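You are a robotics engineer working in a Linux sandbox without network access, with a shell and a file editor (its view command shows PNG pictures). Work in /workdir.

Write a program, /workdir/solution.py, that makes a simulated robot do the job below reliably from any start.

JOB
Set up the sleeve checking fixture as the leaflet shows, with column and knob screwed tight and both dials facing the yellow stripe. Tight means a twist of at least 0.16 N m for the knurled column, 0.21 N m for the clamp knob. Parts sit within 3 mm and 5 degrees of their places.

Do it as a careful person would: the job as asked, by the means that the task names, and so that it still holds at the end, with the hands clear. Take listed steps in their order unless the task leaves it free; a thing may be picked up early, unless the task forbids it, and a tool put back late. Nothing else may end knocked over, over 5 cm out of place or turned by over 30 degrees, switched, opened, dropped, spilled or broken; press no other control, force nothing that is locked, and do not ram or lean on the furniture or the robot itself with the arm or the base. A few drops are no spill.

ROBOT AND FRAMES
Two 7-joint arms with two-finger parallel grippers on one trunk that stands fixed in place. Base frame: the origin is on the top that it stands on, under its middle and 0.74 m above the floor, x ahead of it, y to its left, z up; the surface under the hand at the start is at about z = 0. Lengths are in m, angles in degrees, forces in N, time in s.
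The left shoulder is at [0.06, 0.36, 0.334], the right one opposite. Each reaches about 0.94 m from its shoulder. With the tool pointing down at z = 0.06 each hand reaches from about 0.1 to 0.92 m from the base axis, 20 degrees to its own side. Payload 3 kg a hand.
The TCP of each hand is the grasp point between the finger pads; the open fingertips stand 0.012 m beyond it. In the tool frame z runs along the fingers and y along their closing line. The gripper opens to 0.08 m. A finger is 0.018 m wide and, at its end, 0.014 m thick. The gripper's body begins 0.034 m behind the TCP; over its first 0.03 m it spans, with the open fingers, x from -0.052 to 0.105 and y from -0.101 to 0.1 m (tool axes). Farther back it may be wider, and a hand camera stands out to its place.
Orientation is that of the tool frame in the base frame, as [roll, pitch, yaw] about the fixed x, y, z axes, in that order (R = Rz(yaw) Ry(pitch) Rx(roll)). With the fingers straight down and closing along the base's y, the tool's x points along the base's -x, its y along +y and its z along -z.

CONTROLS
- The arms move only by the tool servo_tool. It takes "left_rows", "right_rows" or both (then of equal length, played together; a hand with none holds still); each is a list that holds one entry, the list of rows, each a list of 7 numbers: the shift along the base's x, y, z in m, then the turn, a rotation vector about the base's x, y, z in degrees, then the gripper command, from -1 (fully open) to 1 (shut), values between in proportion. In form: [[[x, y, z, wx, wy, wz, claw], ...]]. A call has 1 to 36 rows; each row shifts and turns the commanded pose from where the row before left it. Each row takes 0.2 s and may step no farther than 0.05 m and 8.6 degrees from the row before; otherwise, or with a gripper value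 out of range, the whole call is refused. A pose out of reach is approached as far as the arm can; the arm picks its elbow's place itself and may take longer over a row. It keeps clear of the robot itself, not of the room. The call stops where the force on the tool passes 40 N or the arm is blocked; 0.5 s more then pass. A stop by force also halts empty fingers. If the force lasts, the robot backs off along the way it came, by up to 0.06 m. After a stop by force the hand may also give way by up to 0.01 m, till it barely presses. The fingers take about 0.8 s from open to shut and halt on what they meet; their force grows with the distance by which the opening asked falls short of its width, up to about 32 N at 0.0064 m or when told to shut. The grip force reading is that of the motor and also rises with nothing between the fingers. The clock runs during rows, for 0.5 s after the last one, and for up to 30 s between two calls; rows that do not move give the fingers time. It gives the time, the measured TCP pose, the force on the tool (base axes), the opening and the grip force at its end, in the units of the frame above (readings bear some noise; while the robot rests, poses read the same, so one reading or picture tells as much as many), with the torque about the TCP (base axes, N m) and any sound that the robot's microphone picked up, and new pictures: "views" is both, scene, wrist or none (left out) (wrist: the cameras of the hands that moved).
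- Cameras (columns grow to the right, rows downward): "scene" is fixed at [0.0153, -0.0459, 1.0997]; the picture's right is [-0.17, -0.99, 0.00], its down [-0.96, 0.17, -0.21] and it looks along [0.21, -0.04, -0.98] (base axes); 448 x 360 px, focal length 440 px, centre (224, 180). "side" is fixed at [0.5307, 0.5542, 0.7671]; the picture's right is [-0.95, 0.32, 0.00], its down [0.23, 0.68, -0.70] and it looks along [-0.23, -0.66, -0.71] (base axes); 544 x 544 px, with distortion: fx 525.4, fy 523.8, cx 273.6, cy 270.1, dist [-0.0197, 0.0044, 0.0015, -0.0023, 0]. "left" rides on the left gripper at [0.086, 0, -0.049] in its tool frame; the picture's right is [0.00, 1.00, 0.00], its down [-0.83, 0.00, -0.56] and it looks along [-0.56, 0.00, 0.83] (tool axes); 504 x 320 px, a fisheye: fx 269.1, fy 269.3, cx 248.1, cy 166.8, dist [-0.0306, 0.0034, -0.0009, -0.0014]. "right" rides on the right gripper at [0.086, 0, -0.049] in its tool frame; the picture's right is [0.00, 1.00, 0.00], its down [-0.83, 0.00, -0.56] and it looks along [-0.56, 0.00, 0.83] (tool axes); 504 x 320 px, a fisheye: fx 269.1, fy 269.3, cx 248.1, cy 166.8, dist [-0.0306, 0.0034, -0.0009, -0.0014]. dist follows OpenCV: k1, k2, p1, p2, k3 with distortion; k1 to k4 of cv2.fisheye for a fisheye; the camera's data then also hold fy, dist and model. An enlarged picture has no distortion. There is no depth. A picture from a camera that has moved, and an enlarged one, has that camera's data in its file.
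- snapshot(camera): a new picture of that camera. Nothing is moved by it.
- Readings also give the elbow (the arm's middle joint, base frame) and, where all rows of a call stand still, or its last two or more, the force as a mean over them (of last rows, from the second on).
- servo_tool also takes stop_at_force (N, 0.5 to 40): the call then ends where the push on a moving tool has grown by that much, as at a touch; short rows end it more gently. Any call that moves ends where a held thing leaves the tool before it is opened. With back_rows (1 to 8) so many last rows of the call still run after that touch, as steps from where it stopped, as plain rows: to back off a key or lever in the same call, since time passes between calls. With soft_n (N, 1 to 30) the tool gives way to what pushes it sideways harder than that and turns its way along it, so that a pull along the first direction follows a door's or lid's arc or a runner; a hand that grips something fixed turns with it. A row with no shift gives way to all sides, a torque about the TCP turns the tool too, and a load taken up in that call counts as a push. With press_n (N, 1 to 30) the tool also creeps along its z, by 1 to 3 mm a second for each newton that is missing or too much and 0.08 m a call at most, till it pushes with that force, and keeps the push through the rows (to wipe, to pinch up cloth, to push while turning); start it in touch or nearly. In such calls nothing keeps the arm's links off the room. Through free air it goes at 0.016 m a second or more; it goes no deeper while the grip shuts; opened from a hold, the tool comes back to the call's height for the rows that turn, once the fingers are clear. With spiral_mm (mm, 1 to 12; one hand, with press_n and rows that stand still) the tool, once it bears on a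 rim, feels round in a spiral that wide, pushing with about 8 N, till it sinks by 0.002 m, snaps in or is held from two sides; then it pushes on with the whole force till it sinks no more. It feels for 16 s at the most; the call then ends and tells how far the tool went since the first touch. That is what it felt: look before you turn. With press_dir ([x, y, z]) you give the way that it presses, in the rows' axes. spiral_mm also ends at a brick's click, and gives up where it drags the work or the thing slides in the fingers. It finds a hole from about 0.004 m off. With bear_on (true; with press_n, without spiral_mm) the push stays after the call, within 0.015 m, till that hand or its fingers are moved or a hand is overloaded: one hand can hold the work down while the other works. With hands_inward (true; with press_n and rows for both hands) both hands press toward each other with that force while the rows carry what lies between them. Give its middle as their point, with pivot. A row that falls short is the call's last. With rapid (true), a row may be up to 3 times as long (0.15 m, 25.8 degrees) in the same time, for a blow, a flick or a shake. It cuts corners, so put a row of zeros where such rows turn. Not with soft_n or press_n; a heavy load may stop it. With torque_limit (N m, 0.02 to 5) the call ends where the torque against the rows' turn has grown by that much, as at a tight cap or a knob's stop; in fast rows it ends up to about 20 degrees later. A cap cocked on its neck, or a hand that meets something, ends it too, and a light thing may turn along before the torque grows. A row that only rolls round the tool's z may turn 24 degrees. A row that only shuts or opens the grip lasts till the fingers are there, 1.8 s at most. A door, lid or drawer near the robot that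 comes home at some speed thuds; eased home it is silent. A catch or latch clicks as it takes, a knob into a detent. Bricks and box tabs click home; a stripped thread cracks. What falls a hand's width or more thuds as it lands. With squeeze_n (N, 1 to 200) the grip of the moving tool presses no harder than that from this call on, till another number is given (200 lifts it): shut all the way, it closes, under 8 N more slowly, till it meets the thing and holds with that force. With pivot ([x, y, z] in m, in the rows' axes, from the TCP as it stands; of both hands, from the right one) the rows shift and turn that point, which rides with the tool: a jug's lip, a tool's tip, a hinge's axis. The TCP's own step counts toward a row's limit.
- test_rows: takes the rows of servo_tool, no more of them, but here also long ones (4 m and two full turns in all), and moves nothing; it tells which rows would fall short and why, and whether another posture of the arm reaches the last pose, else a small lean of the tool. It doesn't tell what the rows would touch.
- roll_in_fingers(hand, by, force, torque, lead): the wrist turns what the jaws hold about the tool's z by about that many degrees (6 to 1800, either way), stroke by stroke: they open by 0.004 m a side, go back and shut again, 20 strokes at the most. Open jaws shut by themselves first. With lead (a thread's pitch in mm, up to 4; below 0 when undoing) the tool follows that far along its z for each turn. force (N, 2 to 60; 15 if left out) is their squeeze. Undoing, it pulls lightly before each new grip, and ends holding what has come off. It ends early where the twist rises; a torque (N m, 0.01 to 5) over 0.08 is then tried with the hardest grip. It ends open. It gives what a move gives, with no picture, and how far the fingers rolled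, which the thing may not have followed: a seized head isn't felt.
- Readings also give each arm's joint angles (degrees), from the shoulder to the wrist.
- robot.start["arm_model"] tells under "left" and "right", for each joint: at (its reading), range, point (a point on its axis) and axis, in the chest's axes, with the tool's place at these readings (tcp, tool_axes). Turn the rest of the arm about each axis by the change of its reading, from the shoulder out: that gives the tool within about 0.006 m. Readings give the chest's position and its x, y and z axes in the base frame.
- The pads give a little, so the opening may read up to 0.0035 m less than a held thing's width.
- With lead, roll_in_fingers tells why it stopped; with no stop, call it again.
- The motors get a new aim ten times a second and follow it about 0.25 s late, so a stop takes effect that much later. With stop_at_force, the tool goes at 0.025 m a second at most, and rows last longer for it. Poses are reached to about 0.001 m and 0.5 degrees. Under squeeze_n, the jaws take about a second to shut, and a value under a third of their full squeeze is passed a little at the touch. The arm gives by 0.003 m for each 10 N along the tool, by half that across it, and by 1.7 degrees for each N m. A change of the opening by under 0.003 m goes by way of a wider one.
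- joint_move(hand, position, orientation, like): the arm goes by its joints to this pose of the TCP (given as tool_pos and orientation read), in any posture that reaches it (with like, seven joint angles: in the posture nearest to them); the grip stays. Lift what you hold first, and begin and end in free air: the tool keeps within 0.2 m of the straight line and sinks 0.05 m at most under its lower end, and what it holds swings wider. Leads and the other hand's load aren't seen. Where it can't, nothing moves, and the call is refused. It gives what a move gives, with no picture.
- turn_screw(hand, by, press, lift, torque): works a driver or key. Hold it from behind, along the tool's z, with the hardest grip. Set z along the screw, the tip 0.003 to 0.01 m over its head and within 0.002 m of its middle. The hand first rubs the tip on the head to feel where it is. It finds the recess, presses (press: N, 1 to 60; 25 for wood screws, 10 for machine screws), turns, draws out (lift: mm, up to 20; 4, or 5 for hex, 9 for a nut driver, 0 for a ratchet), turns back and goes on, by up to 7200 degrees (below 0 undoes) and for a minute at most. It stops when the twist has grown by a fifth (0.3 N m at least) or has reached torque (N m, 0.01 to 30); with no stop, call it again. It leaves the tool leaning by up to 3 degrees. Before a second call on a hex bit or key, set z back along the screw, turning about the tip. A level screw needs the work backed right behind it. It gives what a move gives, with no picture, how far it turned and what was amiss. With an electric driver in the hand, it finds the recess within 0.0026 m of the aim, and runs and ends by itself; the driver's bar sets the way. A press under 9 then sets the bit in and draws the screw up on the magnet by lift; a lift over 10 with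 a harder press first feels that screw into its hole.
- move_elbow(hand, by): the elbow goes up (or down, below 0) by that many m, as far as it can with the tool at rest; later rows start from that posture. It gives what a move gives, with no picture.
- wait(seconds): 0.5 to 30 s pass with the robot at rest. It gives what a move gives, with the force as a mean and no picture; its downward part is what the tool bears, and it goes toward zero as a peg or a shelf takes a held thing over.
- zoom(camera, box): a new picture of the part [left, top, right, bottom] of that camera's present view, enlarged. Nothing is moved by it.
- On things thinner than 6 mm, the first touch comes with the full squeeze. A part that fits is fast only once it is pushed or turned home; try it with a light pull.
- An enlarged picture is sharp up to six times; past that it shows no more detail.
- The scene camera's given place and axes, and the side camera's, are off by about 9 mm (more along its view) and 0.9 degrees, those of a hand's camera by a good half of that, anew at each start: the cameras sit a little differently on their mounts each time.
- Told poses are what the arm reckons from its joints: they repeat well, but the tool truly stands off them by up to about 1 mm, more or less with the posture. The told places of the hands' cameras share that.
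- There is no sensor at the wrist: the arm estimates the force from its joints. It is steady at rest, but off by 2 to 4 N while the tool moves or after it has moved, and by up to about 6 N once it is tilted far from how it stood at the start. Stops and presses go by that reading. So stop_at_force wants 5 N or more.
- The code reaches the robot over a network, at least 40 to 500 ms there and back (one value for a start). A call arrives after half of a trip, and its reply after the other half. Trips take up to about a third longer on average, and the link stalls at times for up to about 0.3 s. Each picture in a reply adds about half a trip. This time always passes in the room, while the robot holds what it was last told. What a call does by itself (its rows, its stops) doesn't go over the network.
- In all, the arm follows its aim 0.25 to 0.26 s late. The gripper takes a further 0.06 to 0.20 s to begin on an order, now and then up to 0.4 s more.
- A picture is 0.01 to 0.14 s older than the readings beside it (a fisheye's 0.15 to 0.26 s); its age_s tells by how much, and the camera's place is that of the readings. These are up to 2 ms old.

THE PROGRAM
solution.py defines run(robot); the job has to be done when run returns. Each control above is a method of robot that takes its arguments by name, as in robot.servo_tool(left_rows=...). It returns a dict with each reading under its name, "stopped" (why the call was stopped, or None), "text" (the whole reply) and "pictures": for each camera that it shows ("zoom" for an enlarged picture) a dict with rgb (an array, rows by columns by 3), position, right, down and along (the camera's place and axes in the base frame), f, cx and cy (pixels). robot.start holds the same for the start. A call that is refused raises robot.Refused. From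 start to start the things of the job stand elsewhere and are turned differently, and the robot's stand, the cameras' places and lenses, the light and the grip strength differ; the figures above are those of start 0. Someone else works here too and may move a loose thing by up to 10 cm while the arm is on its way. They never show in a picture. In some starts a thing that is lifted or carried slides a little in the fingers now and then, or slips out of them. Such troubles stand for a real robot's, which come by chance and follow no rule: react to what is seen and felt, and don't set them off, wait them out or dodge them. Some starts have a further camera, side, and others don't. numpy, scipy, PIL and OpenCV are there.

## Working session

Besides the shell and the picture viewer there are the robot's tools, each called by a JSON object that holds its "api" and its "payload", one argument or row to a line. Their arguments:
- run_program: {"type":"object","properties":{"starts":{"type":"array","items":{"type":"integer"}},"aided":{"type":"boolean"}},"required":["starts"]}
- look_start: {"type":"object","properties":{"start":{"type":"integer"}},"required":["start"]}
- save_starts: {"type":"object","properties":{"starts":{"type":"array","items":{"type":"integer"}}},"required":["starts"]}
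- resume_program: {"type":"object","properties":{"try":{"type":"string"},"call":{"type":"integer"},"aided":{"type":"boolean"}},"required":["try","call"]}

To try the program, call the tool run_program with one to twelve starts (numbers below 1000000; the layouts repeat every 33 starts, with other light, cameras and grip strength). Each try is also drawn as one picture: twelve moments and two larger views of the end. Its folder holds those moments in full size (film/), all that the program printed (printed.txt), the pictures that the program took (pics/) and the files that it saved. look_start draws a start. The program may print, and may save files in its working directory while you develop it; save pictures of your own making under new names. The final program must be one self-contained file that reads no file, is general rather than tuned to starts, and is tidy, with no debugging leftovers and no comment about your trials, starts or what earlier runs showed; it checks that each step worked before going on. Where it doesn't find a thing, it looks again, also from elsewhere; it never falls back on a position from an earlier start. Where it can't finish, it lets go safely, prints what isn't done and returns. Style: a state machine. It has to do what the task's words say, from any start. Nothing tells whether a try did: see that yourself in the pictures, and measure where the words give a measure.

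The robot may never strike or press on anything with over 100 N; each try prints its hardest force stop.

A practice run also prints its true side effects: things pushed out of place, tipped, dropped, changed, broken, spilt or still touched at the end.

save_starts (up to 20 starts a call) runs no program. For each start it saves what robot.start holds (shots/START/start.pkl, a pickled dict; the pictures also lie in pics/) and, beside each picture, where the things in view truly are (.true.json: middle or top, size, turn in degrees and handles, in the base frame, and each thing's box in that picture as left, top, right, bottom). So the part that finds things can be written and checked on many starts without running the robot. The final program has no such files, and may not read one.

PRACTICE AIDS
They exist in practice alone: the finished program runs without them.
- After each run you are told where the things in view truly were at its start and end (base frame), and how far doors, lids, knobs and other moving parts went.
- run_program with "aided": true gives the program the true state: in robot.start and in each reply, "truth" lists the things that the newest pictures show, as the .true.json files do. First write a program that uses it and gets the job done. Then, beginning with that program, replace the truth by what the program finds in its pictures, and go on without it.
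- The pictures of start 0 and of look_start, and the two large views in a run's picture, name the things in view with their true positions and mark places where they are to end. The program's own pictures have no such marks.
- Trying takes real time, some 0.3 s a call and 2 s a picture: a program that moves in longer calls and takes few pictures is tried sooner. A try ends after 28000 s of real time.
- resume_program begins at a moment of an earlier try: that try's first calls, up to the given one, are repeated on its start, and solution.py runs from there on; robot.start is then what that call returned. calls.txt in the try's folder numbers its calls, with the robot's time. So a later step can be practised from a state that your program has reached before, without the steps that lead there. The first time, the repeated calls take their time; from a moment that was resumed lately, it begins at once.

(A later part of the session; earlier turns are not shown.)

{"api": "run_program", "payload": {
  "starts": [302,303,304,305,306,308,309,311,314,321,325,329]
}}

```text
start 302: the program ran to its end; ended at 2290 s after 954 calls; force stops 0; side effects: none; picture: runs/050_start302/film.png
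truly, at the start (base frame, m): rest button middle [0.179, 0.507, 0.012], turned 66.0 degrees; rest button middle [0.191, 0.401, 0.012], turned -70.0 degrees; rest button middle [0.497, 0.576, 0.012], turned 139.0 degrees; centring spigot middle [0.467, 0.391, 0.017], turned 118.0 degrees; guide pillar middle [0.345, 0.5, 0.05], turned -90.0 degrees; master sleeve middle [0.22, 0.065, 0.015], turned -143.0 degrees; gauge bridge middle [0.269, -0.311, 0.011], turned 111.0 degrees; thick washer middle [0.426, -0.288, 0.01], turned -173.0 degrees; stem bush middle [0.385, 0.287, 0.016], turned 131.0 degrees; dial gauge middle [0.233, -0.132, 0.017], turned -167.0 degrees; stem bush middle [0.393, 0.635, 0.01], turned 52.0 degrees; dial gauge middle [0.152, -0.186, 0.009], turned -84.0 degrees; knurled column middle [0.22, 0.196, 0.045], turned 9.0 degrees; clamp knob middle [0.462, 0.098, 0.01], turned 4.0 degrees; fixture leaflet middle [0.613, 0.198, 0.133], turned -90.0 degrees; gauge parts board middle [0.347, -0.154, 0.024], turned -96.0 degrees
truly, at the end (base frame, m): rest button middle [0.354, 0.194, 0.021], turned -9.0 degrees; rest button middle [0.312, 0.17, 0.021], turned -103.0 degrees; rest button middle [0.354, 0.146, 0.021], turned -86.0 degrees; centring spigot middle [0.34, 0.17, 0.026], turned -167.0 degrees; guide pillar middle [0.34, 0.094, 0.053], turned -165.0 degrees; master sleeve middle [0.34, 0.171, 0.048], turned -54.0 degrees; gauge bridge middle [0.339, 0.17, 0.086], turned -90.0 degrees; thick washer middle [0.34, 0.246, 0.096], turned 14.0 degrees; stem bush middle [0.339, 0.197, 0.091], turned 124.0 degrees; dial gauge middle [0.339, 0.197, 0.11], turned -90.0 degrees; stem bush middle [0.339, 0.144, 0.091], turned -21.0 degrees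; dial gauge middle [0.339, 0.144, 0.11], turned -90.0 degrees; knurled column middle [0.34, 0.246, 0.067], turned 9.0 degrees; clamp knob middle [0.34, 0.246, 0.11], turned 48.0 degrees; pin block middle [0.34, 0.45, 0.01], turned -90.0 degrees
The fixture is set up.

start 303: the program ran to its end; ended at 1802 s after 911 calls; force stops 1, the hardest at 40 N; side effects: none; picture: runs/050_start303/film.png
truly, at the start (base frame, m): rest button middle [0.204, 0.296, 0.012], turned -120.0 degrees; rest button middle [0.233, 0.385, 0.012], turned 101.0 degrees; rest button middle [0.254, 0.034, 0.012], turned -80.0 degrees; centring spigot middle [0.315, 0.5, 0.019], turned -180.0 degrees; guide pillar middle [0.397, 0.418, 0.05], turned -90.0 degrees; master sleeve middle [0.382, -0.117, 0.02], turned 43.0 degrees; gauge bridge middle [0.422, -0.358, 0.014], turned -35.0 degrees; thick washer middle [0.3, -0.186, 0.012], turned 60.0 degrees; stem bush middle [0.459, 0.111, 0.01], turned 112.0 degrees; dial gauge middle [0.455, -0.084, 0.009], turned -50.0 degrees; stem bush middle [0.427, 0.217, 0.01], turned 66.0 degrees; dial gauge middle [0.396, -0.246, 0.017], turned -40.0 degrees; knurled column middle [0.198, -0.037, 0.045], turned 95.0 degrees; clamp knob middle [0.099, -0.215, 0.01], turned 107.0 degrees; fixture leaflet middle [0.614, 0.07, 0.133], turned -90.0 degrees; pin block middle [0.392, 0.368, 0.01], turned -90.0 degrees
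truly, at the end (base frame, m): rest button middle [0.354, 0.095, 0.021], turned 1.0 degrees; rest button middle [0.354, 0.046, 0.021], turned 161.0 degrees; rest button middle [0.312, 0.07, 0.021], turned 25.0 degrees; centring spigot middle [0.34, 0.07, 0.026], turned -83.0 degrees; guide pillar middle [0.34, -0.006, 0.053], turned -165.0 degrees; master sleeve middle [0.34, 0.069, 0.048], turned -58.0 degrees; gauge bridge middle [0.34, 0.07, 0.086], turned -90.0 degrees; thick washer middle [0.34, 0.146, 0.096], turned 28.0 degrees; stem bush middle [0.34, 0.097, 0.091], turned 66.0 degrees; dial gauge middle [0.34, 0.097, 0.11], turned -90.0 degrees; stem bush middle [0.34, 0.044, 0.091], turned -160.0 degrees; dial gauge middle [0.34, 0.043, 0.11], turned -90.0 degrees; knurled column middle [0.34, 0.146, 0.067], turned 141.0 degrees; clamp knob middle [0.34, 0.146, 0.11], turned 43.0 degrees
The fixture is set up.

start 304: the program ran to its end; ended at 2004 s after 1006 calls; force stops 0; side effects: none; picture: runs/050_start304/film.png
truly, at the start (base frame, m): rest button middle [0.26, 0.293, 0.007], turned -89.0 degrees; rest button middle [0.434, 0.201, 0.012], turned -151.0 degrees; rest button middle [0.171, 0.408, 0.012], turned 28.0 degrees; centring spigot middle [0.446, 0.115, 0.017], turned 37.0 degrees; guide pillar middle [0.345, 0.5, 0.05], turned -90.0 degrees; master sleeve middle [0.423, -0.009, 0.023], turned -112.0 degrees; gauge bridge middle [0.205, -0.088, 0.006], turned -89.0 degrees; thick washer middle [0.525, -0.206, 0.004], turned 66.0 degrees; stem bush middle [0.526, 0.422, 0.01], turned 10.0 degrees; dial gauge middle [0.394, -0.179, 0.024], turned 93.0 degrees; stem bush middle [0.474, 0.254, 0.01],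 turned -18.0 degrees; dial gauge middle [0.253, -0.297, 0.009], turned -101.0 degrees; knurled column middle [0.555, -0.121, 0.045], turned 133.0 degrees; clamp knob middle [0.418, -0.303, 0.01], turned 38.0 degrees; fixture leaflet middle [0.614, 0.17, 0.133], turned -90.0 degrees; pin block middle [0.34, 0.45, 0.01], turned -90.0 degrees
truly, at the end (base frame, m): rest button middle [0.354, 0.146, 0.021], turned 153.0 degrees; rest button middle [0.312, 0.17, 0.021], turned -121.0 degrees; rest button middle [0.354, 0.194, 0.021], turned -47.0 degrees; centring spigot middle [0.34, 0.17, 0.026], turned -158.0 degrees; guide pillar middle [0.34, 0.094, 0.053], turned -165.0 degrees; master sleeve middle [0.341, 0.17, 0.048], turned -68.0 degrees; gauge bridge middle [0.34, 0.17, 0.086], turned -90.0 degrees; thick washer middle [0.34, 0.246, 0.096], turned -11.0 degrees; stem bush middle [0.34, 0.144, 0.091], turned -7.0 degrees; dial gauge middle [0.34, 0.197, 0.11], turned -90.0 degrees; stem bush middle [0.34, 0.197, 0.091], turned 104.0 degrees; dial gauge middle [0.34, 0.143, 0.11], turned -90.0 degrees; knurled column middle [0.34, 0.246, 0.067], turned 179.0 degrees; clamp knob middle [0.34, 0.246, 0.11], turned -35.0 degrees; pin block middle [0.34, 0.45, 0.01], turned -90.0 degrees
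The fixture is set up.

start 305: the program ran to its end; ended at 2944 s after 1501 calls; force stops 0; side effects: none; picture: runs/050_start305/film.png
truly, at the start (base frame, m): rest button middle [0.362, 0.181, 0.012], turned -87.0 degrees; rest button middle [0.462, 0.042, 0.012], turned -26.0 degrees; rest button middle [0.42, 0.045, 0.012], turned -20.0 degrees; centring spigot middle [0.265, 0.409, 0.019], turned 67.0 degrees; guide pillar middle [0.388, 0.358, 0.05], turned -87.0 degrees; master sleeve middle [0.372, -0.12, 0.019], turned 59.0 degrees; gauge bridge middle [0.218, -0.106, 0.009], turned 166.0 degrees; thick washer middle [0.157, -0.281, 0.004], turned -130.0 degrees; stem bush middle [0.105, 0.063, 0.01], turned 31.0 degrees; dial gauge middle [0.269, -0.361, 0.017], turned -23.0 degrees; stem bush middle [0.459, 0.113, 0.01], turned -146.0 degrees; dial gauge middle [0.474, -0.106, 0.009], turned 125.0 degrees; knurled column middle [0.511, -0.329, 0.045], turned -75.0 degrees; clamp knob middle [0.136, -0.171, 0.01], turned 73.0 degrees; fixture leaflet middle [0.616, -0.006, 0.133], turned -89.0 degrees; gauge parts board middle [0.345, -0.275, 0.024], turned -90.0 degrees
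truly, at the end (base frame, m): rest button middle [0.354, 0.044, 0.021], turned -168.0 degrees; rest button middle [0.312, 0.02, 0.021], turned -24.0 degrees; rest button middle [0.354, -0.004, 0.021], turned -139.0 degrees; centring spigot middle [0.34, 0.02, 0.026], turned 82.0 degrees; guide pillar middle [0.34, -0.056, 0.053], turned -71.0 degrees; master sleeve middle [0.34, 0.02, 0.048], turned 63.0 degrees; gauge bridge middle [0.34, 0.02, 0.086], turned -90.0 degrees; thick washer middle [0.34, 0.095, 0.096], turned 154.0 degrees; stem bush middle [0.339, -0.006, 0.091], turned 47.0 degrees; dial gauge middle [0.339, 0.047, 0.11], turned -90.0 degrees; stem bush middle [0.34, 0.047, 0.091], turned 120.0 degrees; dial gauge middle [0.339, -0.006, 0.11], turned -90.0 degrees; knurled column middle [0.34, 0.096, 0.067], turned 27.0 degrees; clamp knob middle [0.34, 0.096, 0.11], turned 61.0 degrees
The fixture is set up.

start 306: the program ran to its end; ended at 3412 s after 1572 calls; force stops 0; side effects: none; picture: runs/050_start306/film.png
truly, at the start (base frame, m): rest button middle [0.232, 0.162, 0.012], turned 115.0 degrees; rest button middle [0.287, 0.529, 0.012], turned -122.0 degrees; rest button middle [0.428, 0.361, 0.017], turned 53.0 degrees; centring spigot middle [0.227, 0.111, 0.019], turned -102.0 degrees; guide pillar middle [0.367, 0.377, 0.05], turned -94.0 degrees; master sleeve middle [0.455, -0.386, 0.015], turned -62.0 degrees; gauge bridge middle [0.216, -0.108, 0.006], turned -118.0 degrees; thick washer middle [0.246, -0.006, 0.004], turned 36.0 degrees; stem bush middle [0.2, 0.357, 0.01], turned -45.0 degrees; dial gauge middle [0.594, -0.271, 0.009], turned 162.0 degrees; stem bush middle [0.525, 0.467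, 0.01], turned -168.0 degrees; dial gauge middle [0.486, -0.096, 0.017], turned 39.0 degrees; knurled column middle [0.21, -0.242, 0.045], turned -47.0 degrees; clamp knob middle [0.296, -0.334, 0.018], turned 27.0 degrees; fixture leaflet middle [0.615, 0.076, 0.133], turned -91.0 degrees; gauge parts board middle [0.367, -0.22, 0.024], turned -89.0 degrees
truly, at the end (base frame, m): rest button middle [0.312, 0.07, 0.021], turned 134.0 degrees; rest button middle [0.354, 0.094, 0.021], turned 164.0 degrees; rest button middle [0.354, 0.046, 0.021], turned 44.0 degrees; centring spigot middle [0.34, 0.07, 0.026], turned -172.0 degrees; guide pillar middle [0.34, -0.006, 0.053], turned 119.0 degrees; master sleeve middle [0.34, 0.07, 0.048], turned -2.0 degrees; gauge bridge middle [0.34, 0.07, 0.086], turned -90.0 degrees; thick washer middle [0.34, 0.146, 0.096], turned 123.0 degrees; stem bush middle [0.34, 0.096, 0.091], turned 30.0 degrees; dial gauge middle [0.34, 0.096, 0.11], turned -90.0 degrees; stem bush middle [0.34, 0.043, 0.091], turned -137.0 degrees; dial gauge middle [0.34, 0.043, 0.11], turned -89.0 degrees; knurled column middle [0.34, 0.146, 0.067], turned 58.0 degrees; clamp knob middle [0.34, 0.146, 0.11], turned 163.0 degrees
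The fixture is set up.

start 308: the program ran to its end; ended at 2067 s after 1054 calls; force stops 0; side effects: none; picture: runs/050_start308/film.png
truly, at the start (base frame, m): rest button middle [0.383, 0.124, 0.007], turned 0.0 degrees; rest button middle [0.438, 0.142, 0.012], turned -57.0 degrees; rest button middle [0.296, 0.417, 0.012], turned 118.0 degrees; centring spigot middle [0.37, 0.409, 0.017], turned -57.0 degrees; guide pillar middle [0.31, 0.285, 0.05], turned -87.0 degrees; master sleeve middle [0.424, -0.053, 0.015], turned -162.0 degrees; gauge bridge middle [0.154, -0.073, 0.006], turned -85.0 degrees; thick washer middle [0.564, -0.353, 0.004], turned -149.0 degrees; stem bush middle [0.192, 0.088, 0.01], turned -79.0 degrees; dial gauge middle [0.219, -0.339, 0.011], turned 143.0 degrees; stem bush middle [0.232, -0.003, 0.01], turned 144.0 degrees; dial gauge middle [0.442, -0.169, 0.009], turned -16.0 degrees; knurled column middle [0.214, -0.16, 0.045], turned 51.0 degrees; clamp knob middle [0.334, -0.446, 0.018], turned -178.0 degrees; fixture leaflet middle [0.58, 0.035, 0.133], turned -89.0 degrees; gauge parts board middle [0.352, -0.343, 0.024], turned -86.0 degrees
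truly, at the end (base frame, m): rest button middle [0.354, -0.054, 0.021], turned 95.0 degrees; rest button middle [0.312, -0.03, 0.021], turned -82.0 degrees; rest button middle [0.354, -0.006, 0.021], turned -152.0 degrees; centring spigot middle [0.34, -0.03, 0.026], turned -72.0 degrees; guide pillar middle [0.34, -0.106, 0.053], turned 3.0 degrees; master sleeve middle [0.34, -0.029, 0.048], turned 77.0 degrees; gauge bridge middle [0.34, -0.03, 0.086], turned -90.0 degrees; thick washer middle [0.339, 0.046, 0.096], turned -112.0 degrees; stem bush middle [0.34, -0.056, 0.091], turned 42.0 degrees; dial gauge middle [0.339, -0.004, 0.11], turned -90.0 degrees; stem bush middle [0.339, -0.004, 0.091], turned -154.0 degrees; dial gauge middle [0.34, -0.056, 0.11], turned -90.0 degrees; knurled column middle [0.34, 0.046, 0.067], turned 6.0 degrees; clamp knob middle [0.34, 0.046, 0.11], turned 24.0 degrees
The fixture is set up.

start 309: the program ran to its end; ended at 1733 s after 839 calls; force stops 0; side effects: none; picture: runs/050_start309/film.png
truly, at the start (base frame, m): rest button middle [0.469, 0.064, 0.012], turned 95.0 degrees; rest button middle [0.211, 0.245, 0.012], turned -78.0 degrees; rest button middle [0.429, -0.112, 0.012], turned -157.0 degrees; centring spigot middle [0.548, 0.241, 0.017], turned 67.0 degrees; guide pillar middle [0.345, 0.25, 0.05], turned -90.0 degrees; master sleeve middle [0.452, -0.211, 0.015], turned 156.0 degrees; gauge bridge middle [0.19, -0.183, 0.006], turned -132.0 degrees; thick washer middle [0.473, -0.442, 0.009], turned -53.0 degrees; stem bush middle [0.224, 0.14, 0.01], turned -88.0 degrees; dial gauge middle [0.412, -0.465, 0.024], turned -97.0 degrees; stem bush middle [0.241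, -0.05, 0.01], turned -32.0 degrees; dial gauge middle [0.276, -0.542, 0.009], turned -21.0 degrees; knurled column middle [0.19, 0.036, 0.045], turned 1.0 degrees; clamp knob middle [0.329, -0.369, 0.018], turned 135.0 degrees; gauge parts board middle [0.345, -0.375, 0.024], turned -90.0 degrees; fixture leaflet middle [0.602, -0.133, 0.133], turned -90.0 degrees
truly, at the end (base frame, m): rest button middle [0.354, -0.056, 0.021], turned -146.0 degrees; rest button middle [0.354, -0.104, 0.021], turned 57.0 degrees; rest button middle [0.312, -0.08, 0.021], turned -22.0 degrees; centring spigot middle [0.34, -0.08, 0.026], turned 22.0 degrees; guide pillar middle [0.34, -0.156, 0.053], turned -60.0 degrees; master sleeve middle [0.34, -0.08, 0.048], turned 50.0 degrees; gauge bridge middle [0.34, -0.08, 0.086], turned -90.0 degrees; thick washer middle [0.34, -0.004, 0.096], turned 37.0 degrees; stem bush middle [0.34, -0.106, 0.091], turned 48.0 degrees; dial gauge middle [0.34, -0.053, 0.11], turned -90.0 degrees; stem bush middle [0.34, -0.053, 0.091], turned -120.0 degrees; dial gauge middle [0.34, -0.106, 0.11], turned -90.0 degrees; knurled column middle [0.34, -0.004, 0.067], turned 122.0 degrees; clamp knob middle [0.34, -0.004, 0.11], turned -112.0 degrees
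The fixture is set up.

start 311: the program ran to its end; ended at 2208 s after 1012 calls; force stops 0; side effects: none; picture: runs/050_start311/film.png
truly, at the start (base frame, m): rest button middle [0.223, 0.312, 0.012], turned -47.0 degrees; rest button middle [0.19, 0.116, 0.012], turned 51.0 degrees; rest button middle [0.223, 0.1, 0.012], turned 7.0 degrees; centring spigot middle [0.087, 0.137, 0.017], turned 106.0 degrees; guide pillar middle [0.365, 0.383, 0.05], turned -90.0 degrees; master sleeve middle [0.246, -0.401, 0.015], turned -91.0 degrees; gauge bridge middle [0.137, -0.14, 0.015], turned 6.0 degrees; thick washer middle [0.453, -0.373, 0.004], turned 83.0 degrees; stem bush middle [0.442, 0.186, 0.01], turned -112.0 degrees; dial gauge middle [0.199, -0.064, 0.017], turned 42.0 degrees; stem bush middle [0.336, 0.468, 0.01], turned 38.0 degrees; dial gauge middle [0.188, -0.03, 0.024], turned 31.0 degrees; knurled column middle [0.234, 0.048, 0.045], turned -13.0 degrees; clamp knob middle [0.527, -0.223, 0.01], turned 24.0 degrees; fixture leaflet middle [0.614, 0.07, 0.133], turned -90.0 degrees; pin block middle [0.36, 0.333, 0.01], turned -90.0 degrees
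truly, at the end (base frame, m): rest button middle [0.354, 0.046, 0.021], turned -15.0 degrees; rest button middle [0.354, 0.094, 0.021], turned 123.0 degrees; rest button middle [0.312, 0.07, 0.021], turned 97.0 degrees; centring spigot middle [0.34, 0.07, 0.026], turned 165.0 degrees; guide pillar middle [0.34, -0.006, 0.053], turned 44.0 degrees; master sleeve middle [0.34, 0.071, 0.048], turned -165.0 degrees; gauge bridge middle [0.34, 0.07, 0.086], turned -90.0 degrees; thick washer middle [0.34, 0.146, 0.096], turned -111.0 degrees; stem bush middle [0.34, 0.096, 0.091], turned 171.0 degrees; dial gauge middle [0.34, 0.044, 0.11], turned -90.0 degrees; stem bush middle [0.34, 0.044, 0.091], turned -37.0 degrees; dial gauge middle [0.34, 0.096, 0.11], turned -90.0 degrees; knurled column middle [0.34, 0.146, 0.067], turned 77.0 degrees; clamp knob middle [0.34, 0.146, 0.11], turned 147.0 degrees
The fixture is set up.

start 314: the program ran to its end; ended at 1961 s after 1013 calls; force stops 0; side effects: none; picture: runs/050_start314/film.png
truly, at the start (base frame, m): rest button middle [0.136, -0.028, 0.012], turned 111.0 degrees; rest button middle [0.461, 0.057, 0.007], turned 94.0 degrees; rest button middle [0.557, 0.182, 0.012], turned -110.0 degrees; centring spigot middle [0.48, 0.182, 0.017], turned 175.0 degrees; guide pillar middle [0.345, 0.2, 0.05], turned -90.0 degrees; master sleeve middle [0.084, -0.474, 0.015], turned 129.0 degrees; gauge bridge middle [0.228, -0.324, 0.014], turned -168.0 degrees; thick washer middle [0.193, -0.201, 0.004], turned 21.0 degrees; stem bush middle [0.222, -0.058, 0.01], turned 11.0 degrees; dial gauge middle [0.353, -0.265, 0.014], turned 94.0 degrees; stem bush middle [0.148, 0.116, 0.01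], turned 77.0 degrees; dial gauge middle [0.526, -0.396, 0.009], turned 33.0 degrees; knurled column middle [0.412, -0.596, 0.013], turned -1.0 degrees; clamp knob middle [0.424, -0.319, 0.018], turned 162.0 degrees; fixture leaflet middle [0.604, -0.1, 0.133], turned -90.0 degrees; pin block middle [0.34, 0.15, 0.01], turned -90.0 degrees
truly, at the end (base frame, m): rest button middle [0.312, -0.13, 0.021], turned -130.0 degrees; rest button middle [0.354, -0.154, 0.021], turned 150.0 degrees; rest button middle [0.354, -0.106, 0.021], turned -67.0 degrees; centring spigot middle [0.34, -0.13, 0.026], turned 130.0 degrees; guide pillar middle [0.34, -0.206, 0.053], turned 18.0 degrees; master sleeve middle [0.339, -0.13, 0.048], turned -170.0 degrees; gauge bridge middle [0.34, -0.13, 0.086], turned -90.0 degrees; thick washer middle [0.34, -0.054, 0.096], turned -131.0 degrees; stem bush middle [0.34, -0.157, 0.091], turned -100.0 degrees; dial gauge middle [0.34, -0.157, 0.11], turned -90.0 degrees; stem bush middle [0.34, -0.104, 0.091], turned -132.0 degrees; dial gauge middle [0.339, -0.104, 0.11], turned -90.0 degrees; knurled column middle [0.34, -0.054, 0.067], turned 158.0 degrees; clamp knob middle [0.34, -0.054, 0.11], turned -117.0 degrees; gauge parts board middle [0.345, -0.425, 0.024], turned -90.0 degrees
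The fixture is set up.

start 321: the program ran to its end; ended at 2664 s after 1364 calls; force stops 0; side effects: none; picture: runs/050_start321/film.png
truly, at the start (base frame, m): rest button middle [0.505, 0.359, 0.012], turned 42.0 degrees; rest button middle [0.251, 0.046, 0.012], turned -70.0 degrees; rest button middle [0.485, 0.198, 0.012], turned -31.0 degrees; centring spigot middle [0.536, 0.307, 0.017], turned 53.0 degrees; guide pillar middle [0.345, 0.3, 0.05], turned -90.0 degrees; master sleeve middle [0.31, -0.535, 0.015], turned -108.0 degrees; gauge bridge middle [0.474, -0.354, 0.014], turned 75.0 degrees; thick washer middle [0.467, -0.344, 0.004], turned 54.0 degrees; stem bush middle [0.133, 0.139, 0.01], turned 32.0 degrees; dial gauge middle [0.458, -0.125, 0.009], turned 23.0 degrees; stem bush middle [0.446, 0.058, 0.01], turned -1.0 degrees; dial gauge middle [0.152, -0.046, 0.009], turned -74.0 degrees; knurled column middle [0.232, -0.301, 0.053], turned 25.0 degrees; clamp knob middle [0.49, -0.112, 0.01], turned 87.0 degrees; fixture leaflet middle [0.614, -0.03, 0.133], turned -90.0 degrees; gauge parts board middle [0.326, -0.321, 0.024], turned -92.0 degrees
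truly, at the end (base frame, m): rest button middle [0.354, -0.054, 0.021], turned 86.0 degrees; rest button middle [0.312, -0.03, 0.021], turned 20.0 degrees; rest button middle [0.354, -0.006, 0.021], turned -166.0 degrees; centring spigot middle [0.34, -0.03, 0.026], turned -157.0 degrees; guide pillar middle [0.34, -0.106, 0.053], turned 75.0 degrees; master sleeve middle [0.34, -0.03, 0.048], turned -18.0 degrees; gauge bridge middle [0.34, -0.03, 0.086], turned 90.0 degrees; thick washer middle [0.34, 0.046, 0.096], turned -38.0 degrees; stem bush middle [0.34, -0.056, 0.091], turned 171.0 degrees; dial gauge middle [0.34, -0.055, 0.11], turned -90.0 degrees; stem bush middle [0.34, -0.003, 0.091], turned -112.0 degrees; dial gauge middle [0.34, -0.004, 0.11], turned -90.0 degrees; knurled column middle [0.34, 0.046, 0.067], turned 40.0 degrees; clamp knob middle [0.34, 0.046, 0.11], turned -159.0 degrees
The fixture is set up.

start 325: the program ran to its end; ended at 2674 s after 1171 calls; force stops 0; side effects: none; picture: runs/050_start325/film.png
truly, at the start (base frame, m): rest button middle [0.218, 0.502, 0.012], turned 148.0 degrees; rest button middle [0.198, 0.185, 0.012], turned -43.0 degrees; rest button middle [0.112, 0.249, 0.012], turned -19.0 degrees; centring spigot middle [0.436, 0.068, 0.017], turned 104.0 degrees; guide pillar middle [0.351, 0.38, 0.05], turned -77.0 degrees; master sleeve middle [0.573, -0.221, 0.015], turned 178.0 degrees; gauge bridge middle [0.322, -0.183, 0.014], turned 81.0 degrees; thick washer middle [0.418, -0.348, 0.011], turned 129.0 degrees; stem bush middle [0.171, 0.382, 0.01], turned 19.0 degrees; dial gauge middle [0.18, -0.22, 0.009], turned -72.0 degrees; stem bush middle [0.44, 0.135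, 0.01], turned -81.0 degrees; dial gauge middle [0.472, 0.0, 0.009], turned 86.0 degrees; knurled column middle [0.255, -0.398, 0.045], turned -108.0 degrees; clamp knob middle [0.147, -0.138, 0.01], turned 119.0 degrees; fixture leaflet middle [0.615, 0.07, 0.133], turned -90.0 degrees; gauge parts board middle [0.345, -0.225, 0.024], turned -90.0 degrees
truly, at the end (base frame, m): rest button middle [0.354, 0.046, 0.021], turned 33.0 degrees; rest button middle [0.312, 0.07, 0.021], turned -59.0 degrees; rest button middle [0.354, 0.094, 0.021], turned 100.0 degrees; centring spigot middle [0.34, 0.07, 0.026], turned -91.0 degrees; guide pillar middle [0.34, -0.006, 0.053], turned 43.0 degrees; master sleeve middle [0.34, 0.07, 0.048], turned -107.0 degrees; gauge bridge middle [0.34, 0.07, 0.086], turned 90.0 degrees; thick washer middle [0.34, 0.146, 0.096], turned -58.0 degrees; stem bush middle [0.339, 0.044, 0.091], turned -90.0 degrees; dial gauge middle [0.339, 0.097, 0.11], turned -90.0 degrees; stem bush middle [0.339, 0.097, 0.091], turned 144.0 degrees; dial gauge middle [0.34, 0.044, 0.11], turned -90.0 degrees; knurled column middle [0.34, 0.146, 0.067], turned 15.0 degrees; clamp knob middle [0.34, 0.146, 0.11], turned -179.0 degrees
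The fixture is set up.

start 329: the program ran to its end; ended at 2562 s after 1274 calls; force stops 0; side effects: none; picture: runs/050_start329/film.png
truly, at the start (base frame, m): rest button middle [0.208, 0.295, 0.007], turned -89.0 degrees; rest button middle [0.2, 0.152, 0.012], turned 104.0 degrees; rest button middle [0.166, -0.017, 0.012], turned 131.0 degrees; centring spigot middle [0.36, 0.374, 0.017], turned 168.0 degrees; guide pillar middle [0.331, 0.29, 0.05], turned -90.0 degrees; master sleeve middle [0.415, -0.164, 0.018], turned -38.0 degrees; gauge bridge middle [0.378, -0.497, 0.006], turned -18.0 degrees; thick washer middle [0.462, -0.317, 0.012], turned -7.0 degrees; stem bush middle [0.456, 0.174, 0.01], turned 6.0 degrees; dial gauge middle [0.18, -0.441, 0.016], turned -78.0 degrees; stem bush middle [0.433, -0.013, 0.01], turned 98.0 degrees; dial gauge middle [0.275, -0.242, 0.025], turned 115.0 degrees; knurled column middle [0.211, 0.023, 0.045], turned 106.0 degrees; clamp knob middle [0.173, -0.359, 0.01], turned 38.0 degrees; pin block middle [0.327, 0.24, 0.01], turned -90.0 degrees; gauge parts board middle [0.345, -0.325, 0.024], turned -90.0 degrees
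truly, at the end (base frame, m): rest button middle [0.354, -0.054, 0.021], turned 32.0 degrees; rest button middle [0.354, -0.006, 0.021], turned -76.0 degrees; rest button middle [0.312, -0.03, 0.021], turned -60.0 degrees; centring spigot middle [0.34, -0.03, 0.026], turned -28.0 degrees; guide pillar middle [0.34, -0.106, 0.053], turned 0.0 degrees; master sleeve middle [0.339, -0.03, 0.048], turned 67.0 degrees; gauge bridge middle [0.34, -0.03, 0.086], turned 90.0 degrees; thick washer middle [0.341, 0.046, 0.096], turned -102.0 degrees; stem bush middle [0.34, -0.056, 0.091], turned 111.0 degrees; dial gauge middle [0.34, -0.003, 0.11], turned -90.0 degrees; stem bush middle [0.34, -0.003, 0.091], turned -170.0 degrees; dial gauge middle [0.34, -0.056, 0.11], turned -90.0 degrees; knurled column middle [0.34, 0.046, 0.067], turned 149.0 degrees; clamp knob middle [0.34, 0.046, 0.11], turned 134.0 degrees
The fixture is set up.
```

View /workdir/runs/050_start321/film.png

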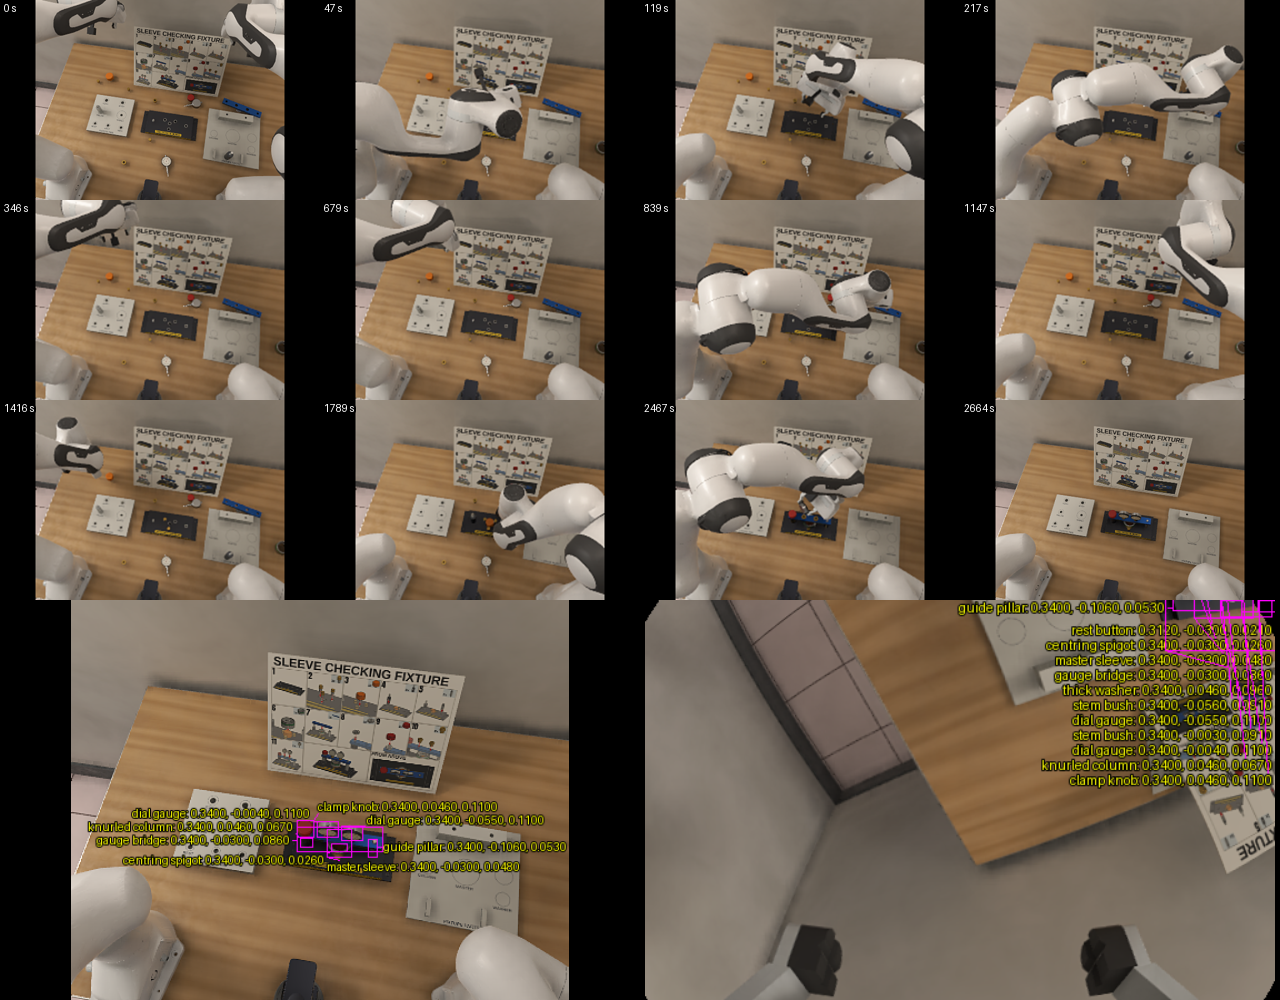

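```bash
cd /workdir; ls runs/050_start321 runs/050_start321/film
```

```text
runs/050_start321:
calls.txt
film
film.png
pics
printed.txt
solution.py

runs/050_start321/film:
00_0s.png
01_47s.png
02_119s.png
03_217s.png
04_346s.png
05_679s.png
06_839s.png
07_1147s.png
08_1416s.png
09_1789s.png
10_2467s.png
11_2664s.png
```

```bash
cd /workdir && python3 - <<'E'
import glob
from PIL import Image, ImageDraw
ds=sorted(glob.glob('runs/050_start*'))
W=Image.new('RGB',(4*420,3*420))
for i,d in enumerate(ds):
    ps=sorted(glob.glob(d+'/pics/*.png'),key=lambda p:int(p.split('/')[-1].split('_')[0]))
    im=Image.open(ps[-2]).convert('RGB'); im.thumbnail((420,420))
    ImageDraw.Draw(im).text((4,4),d[-3:],fill=(255,255,0))
    W.paste(im,((i%4)*420,(i//4)*420))
W.save('tmp/end050.png')
E
grep -n "bridge" src/bb_parts.py | head; ls tmp/leaf*
```

```text
72:def bridge_shape():
106:    "leaflet": leaflet_shape(), "bridge": bridge_shape(), "dial": dial_shape(), "knob": knob_shape(),
tmp/leaf.png
```

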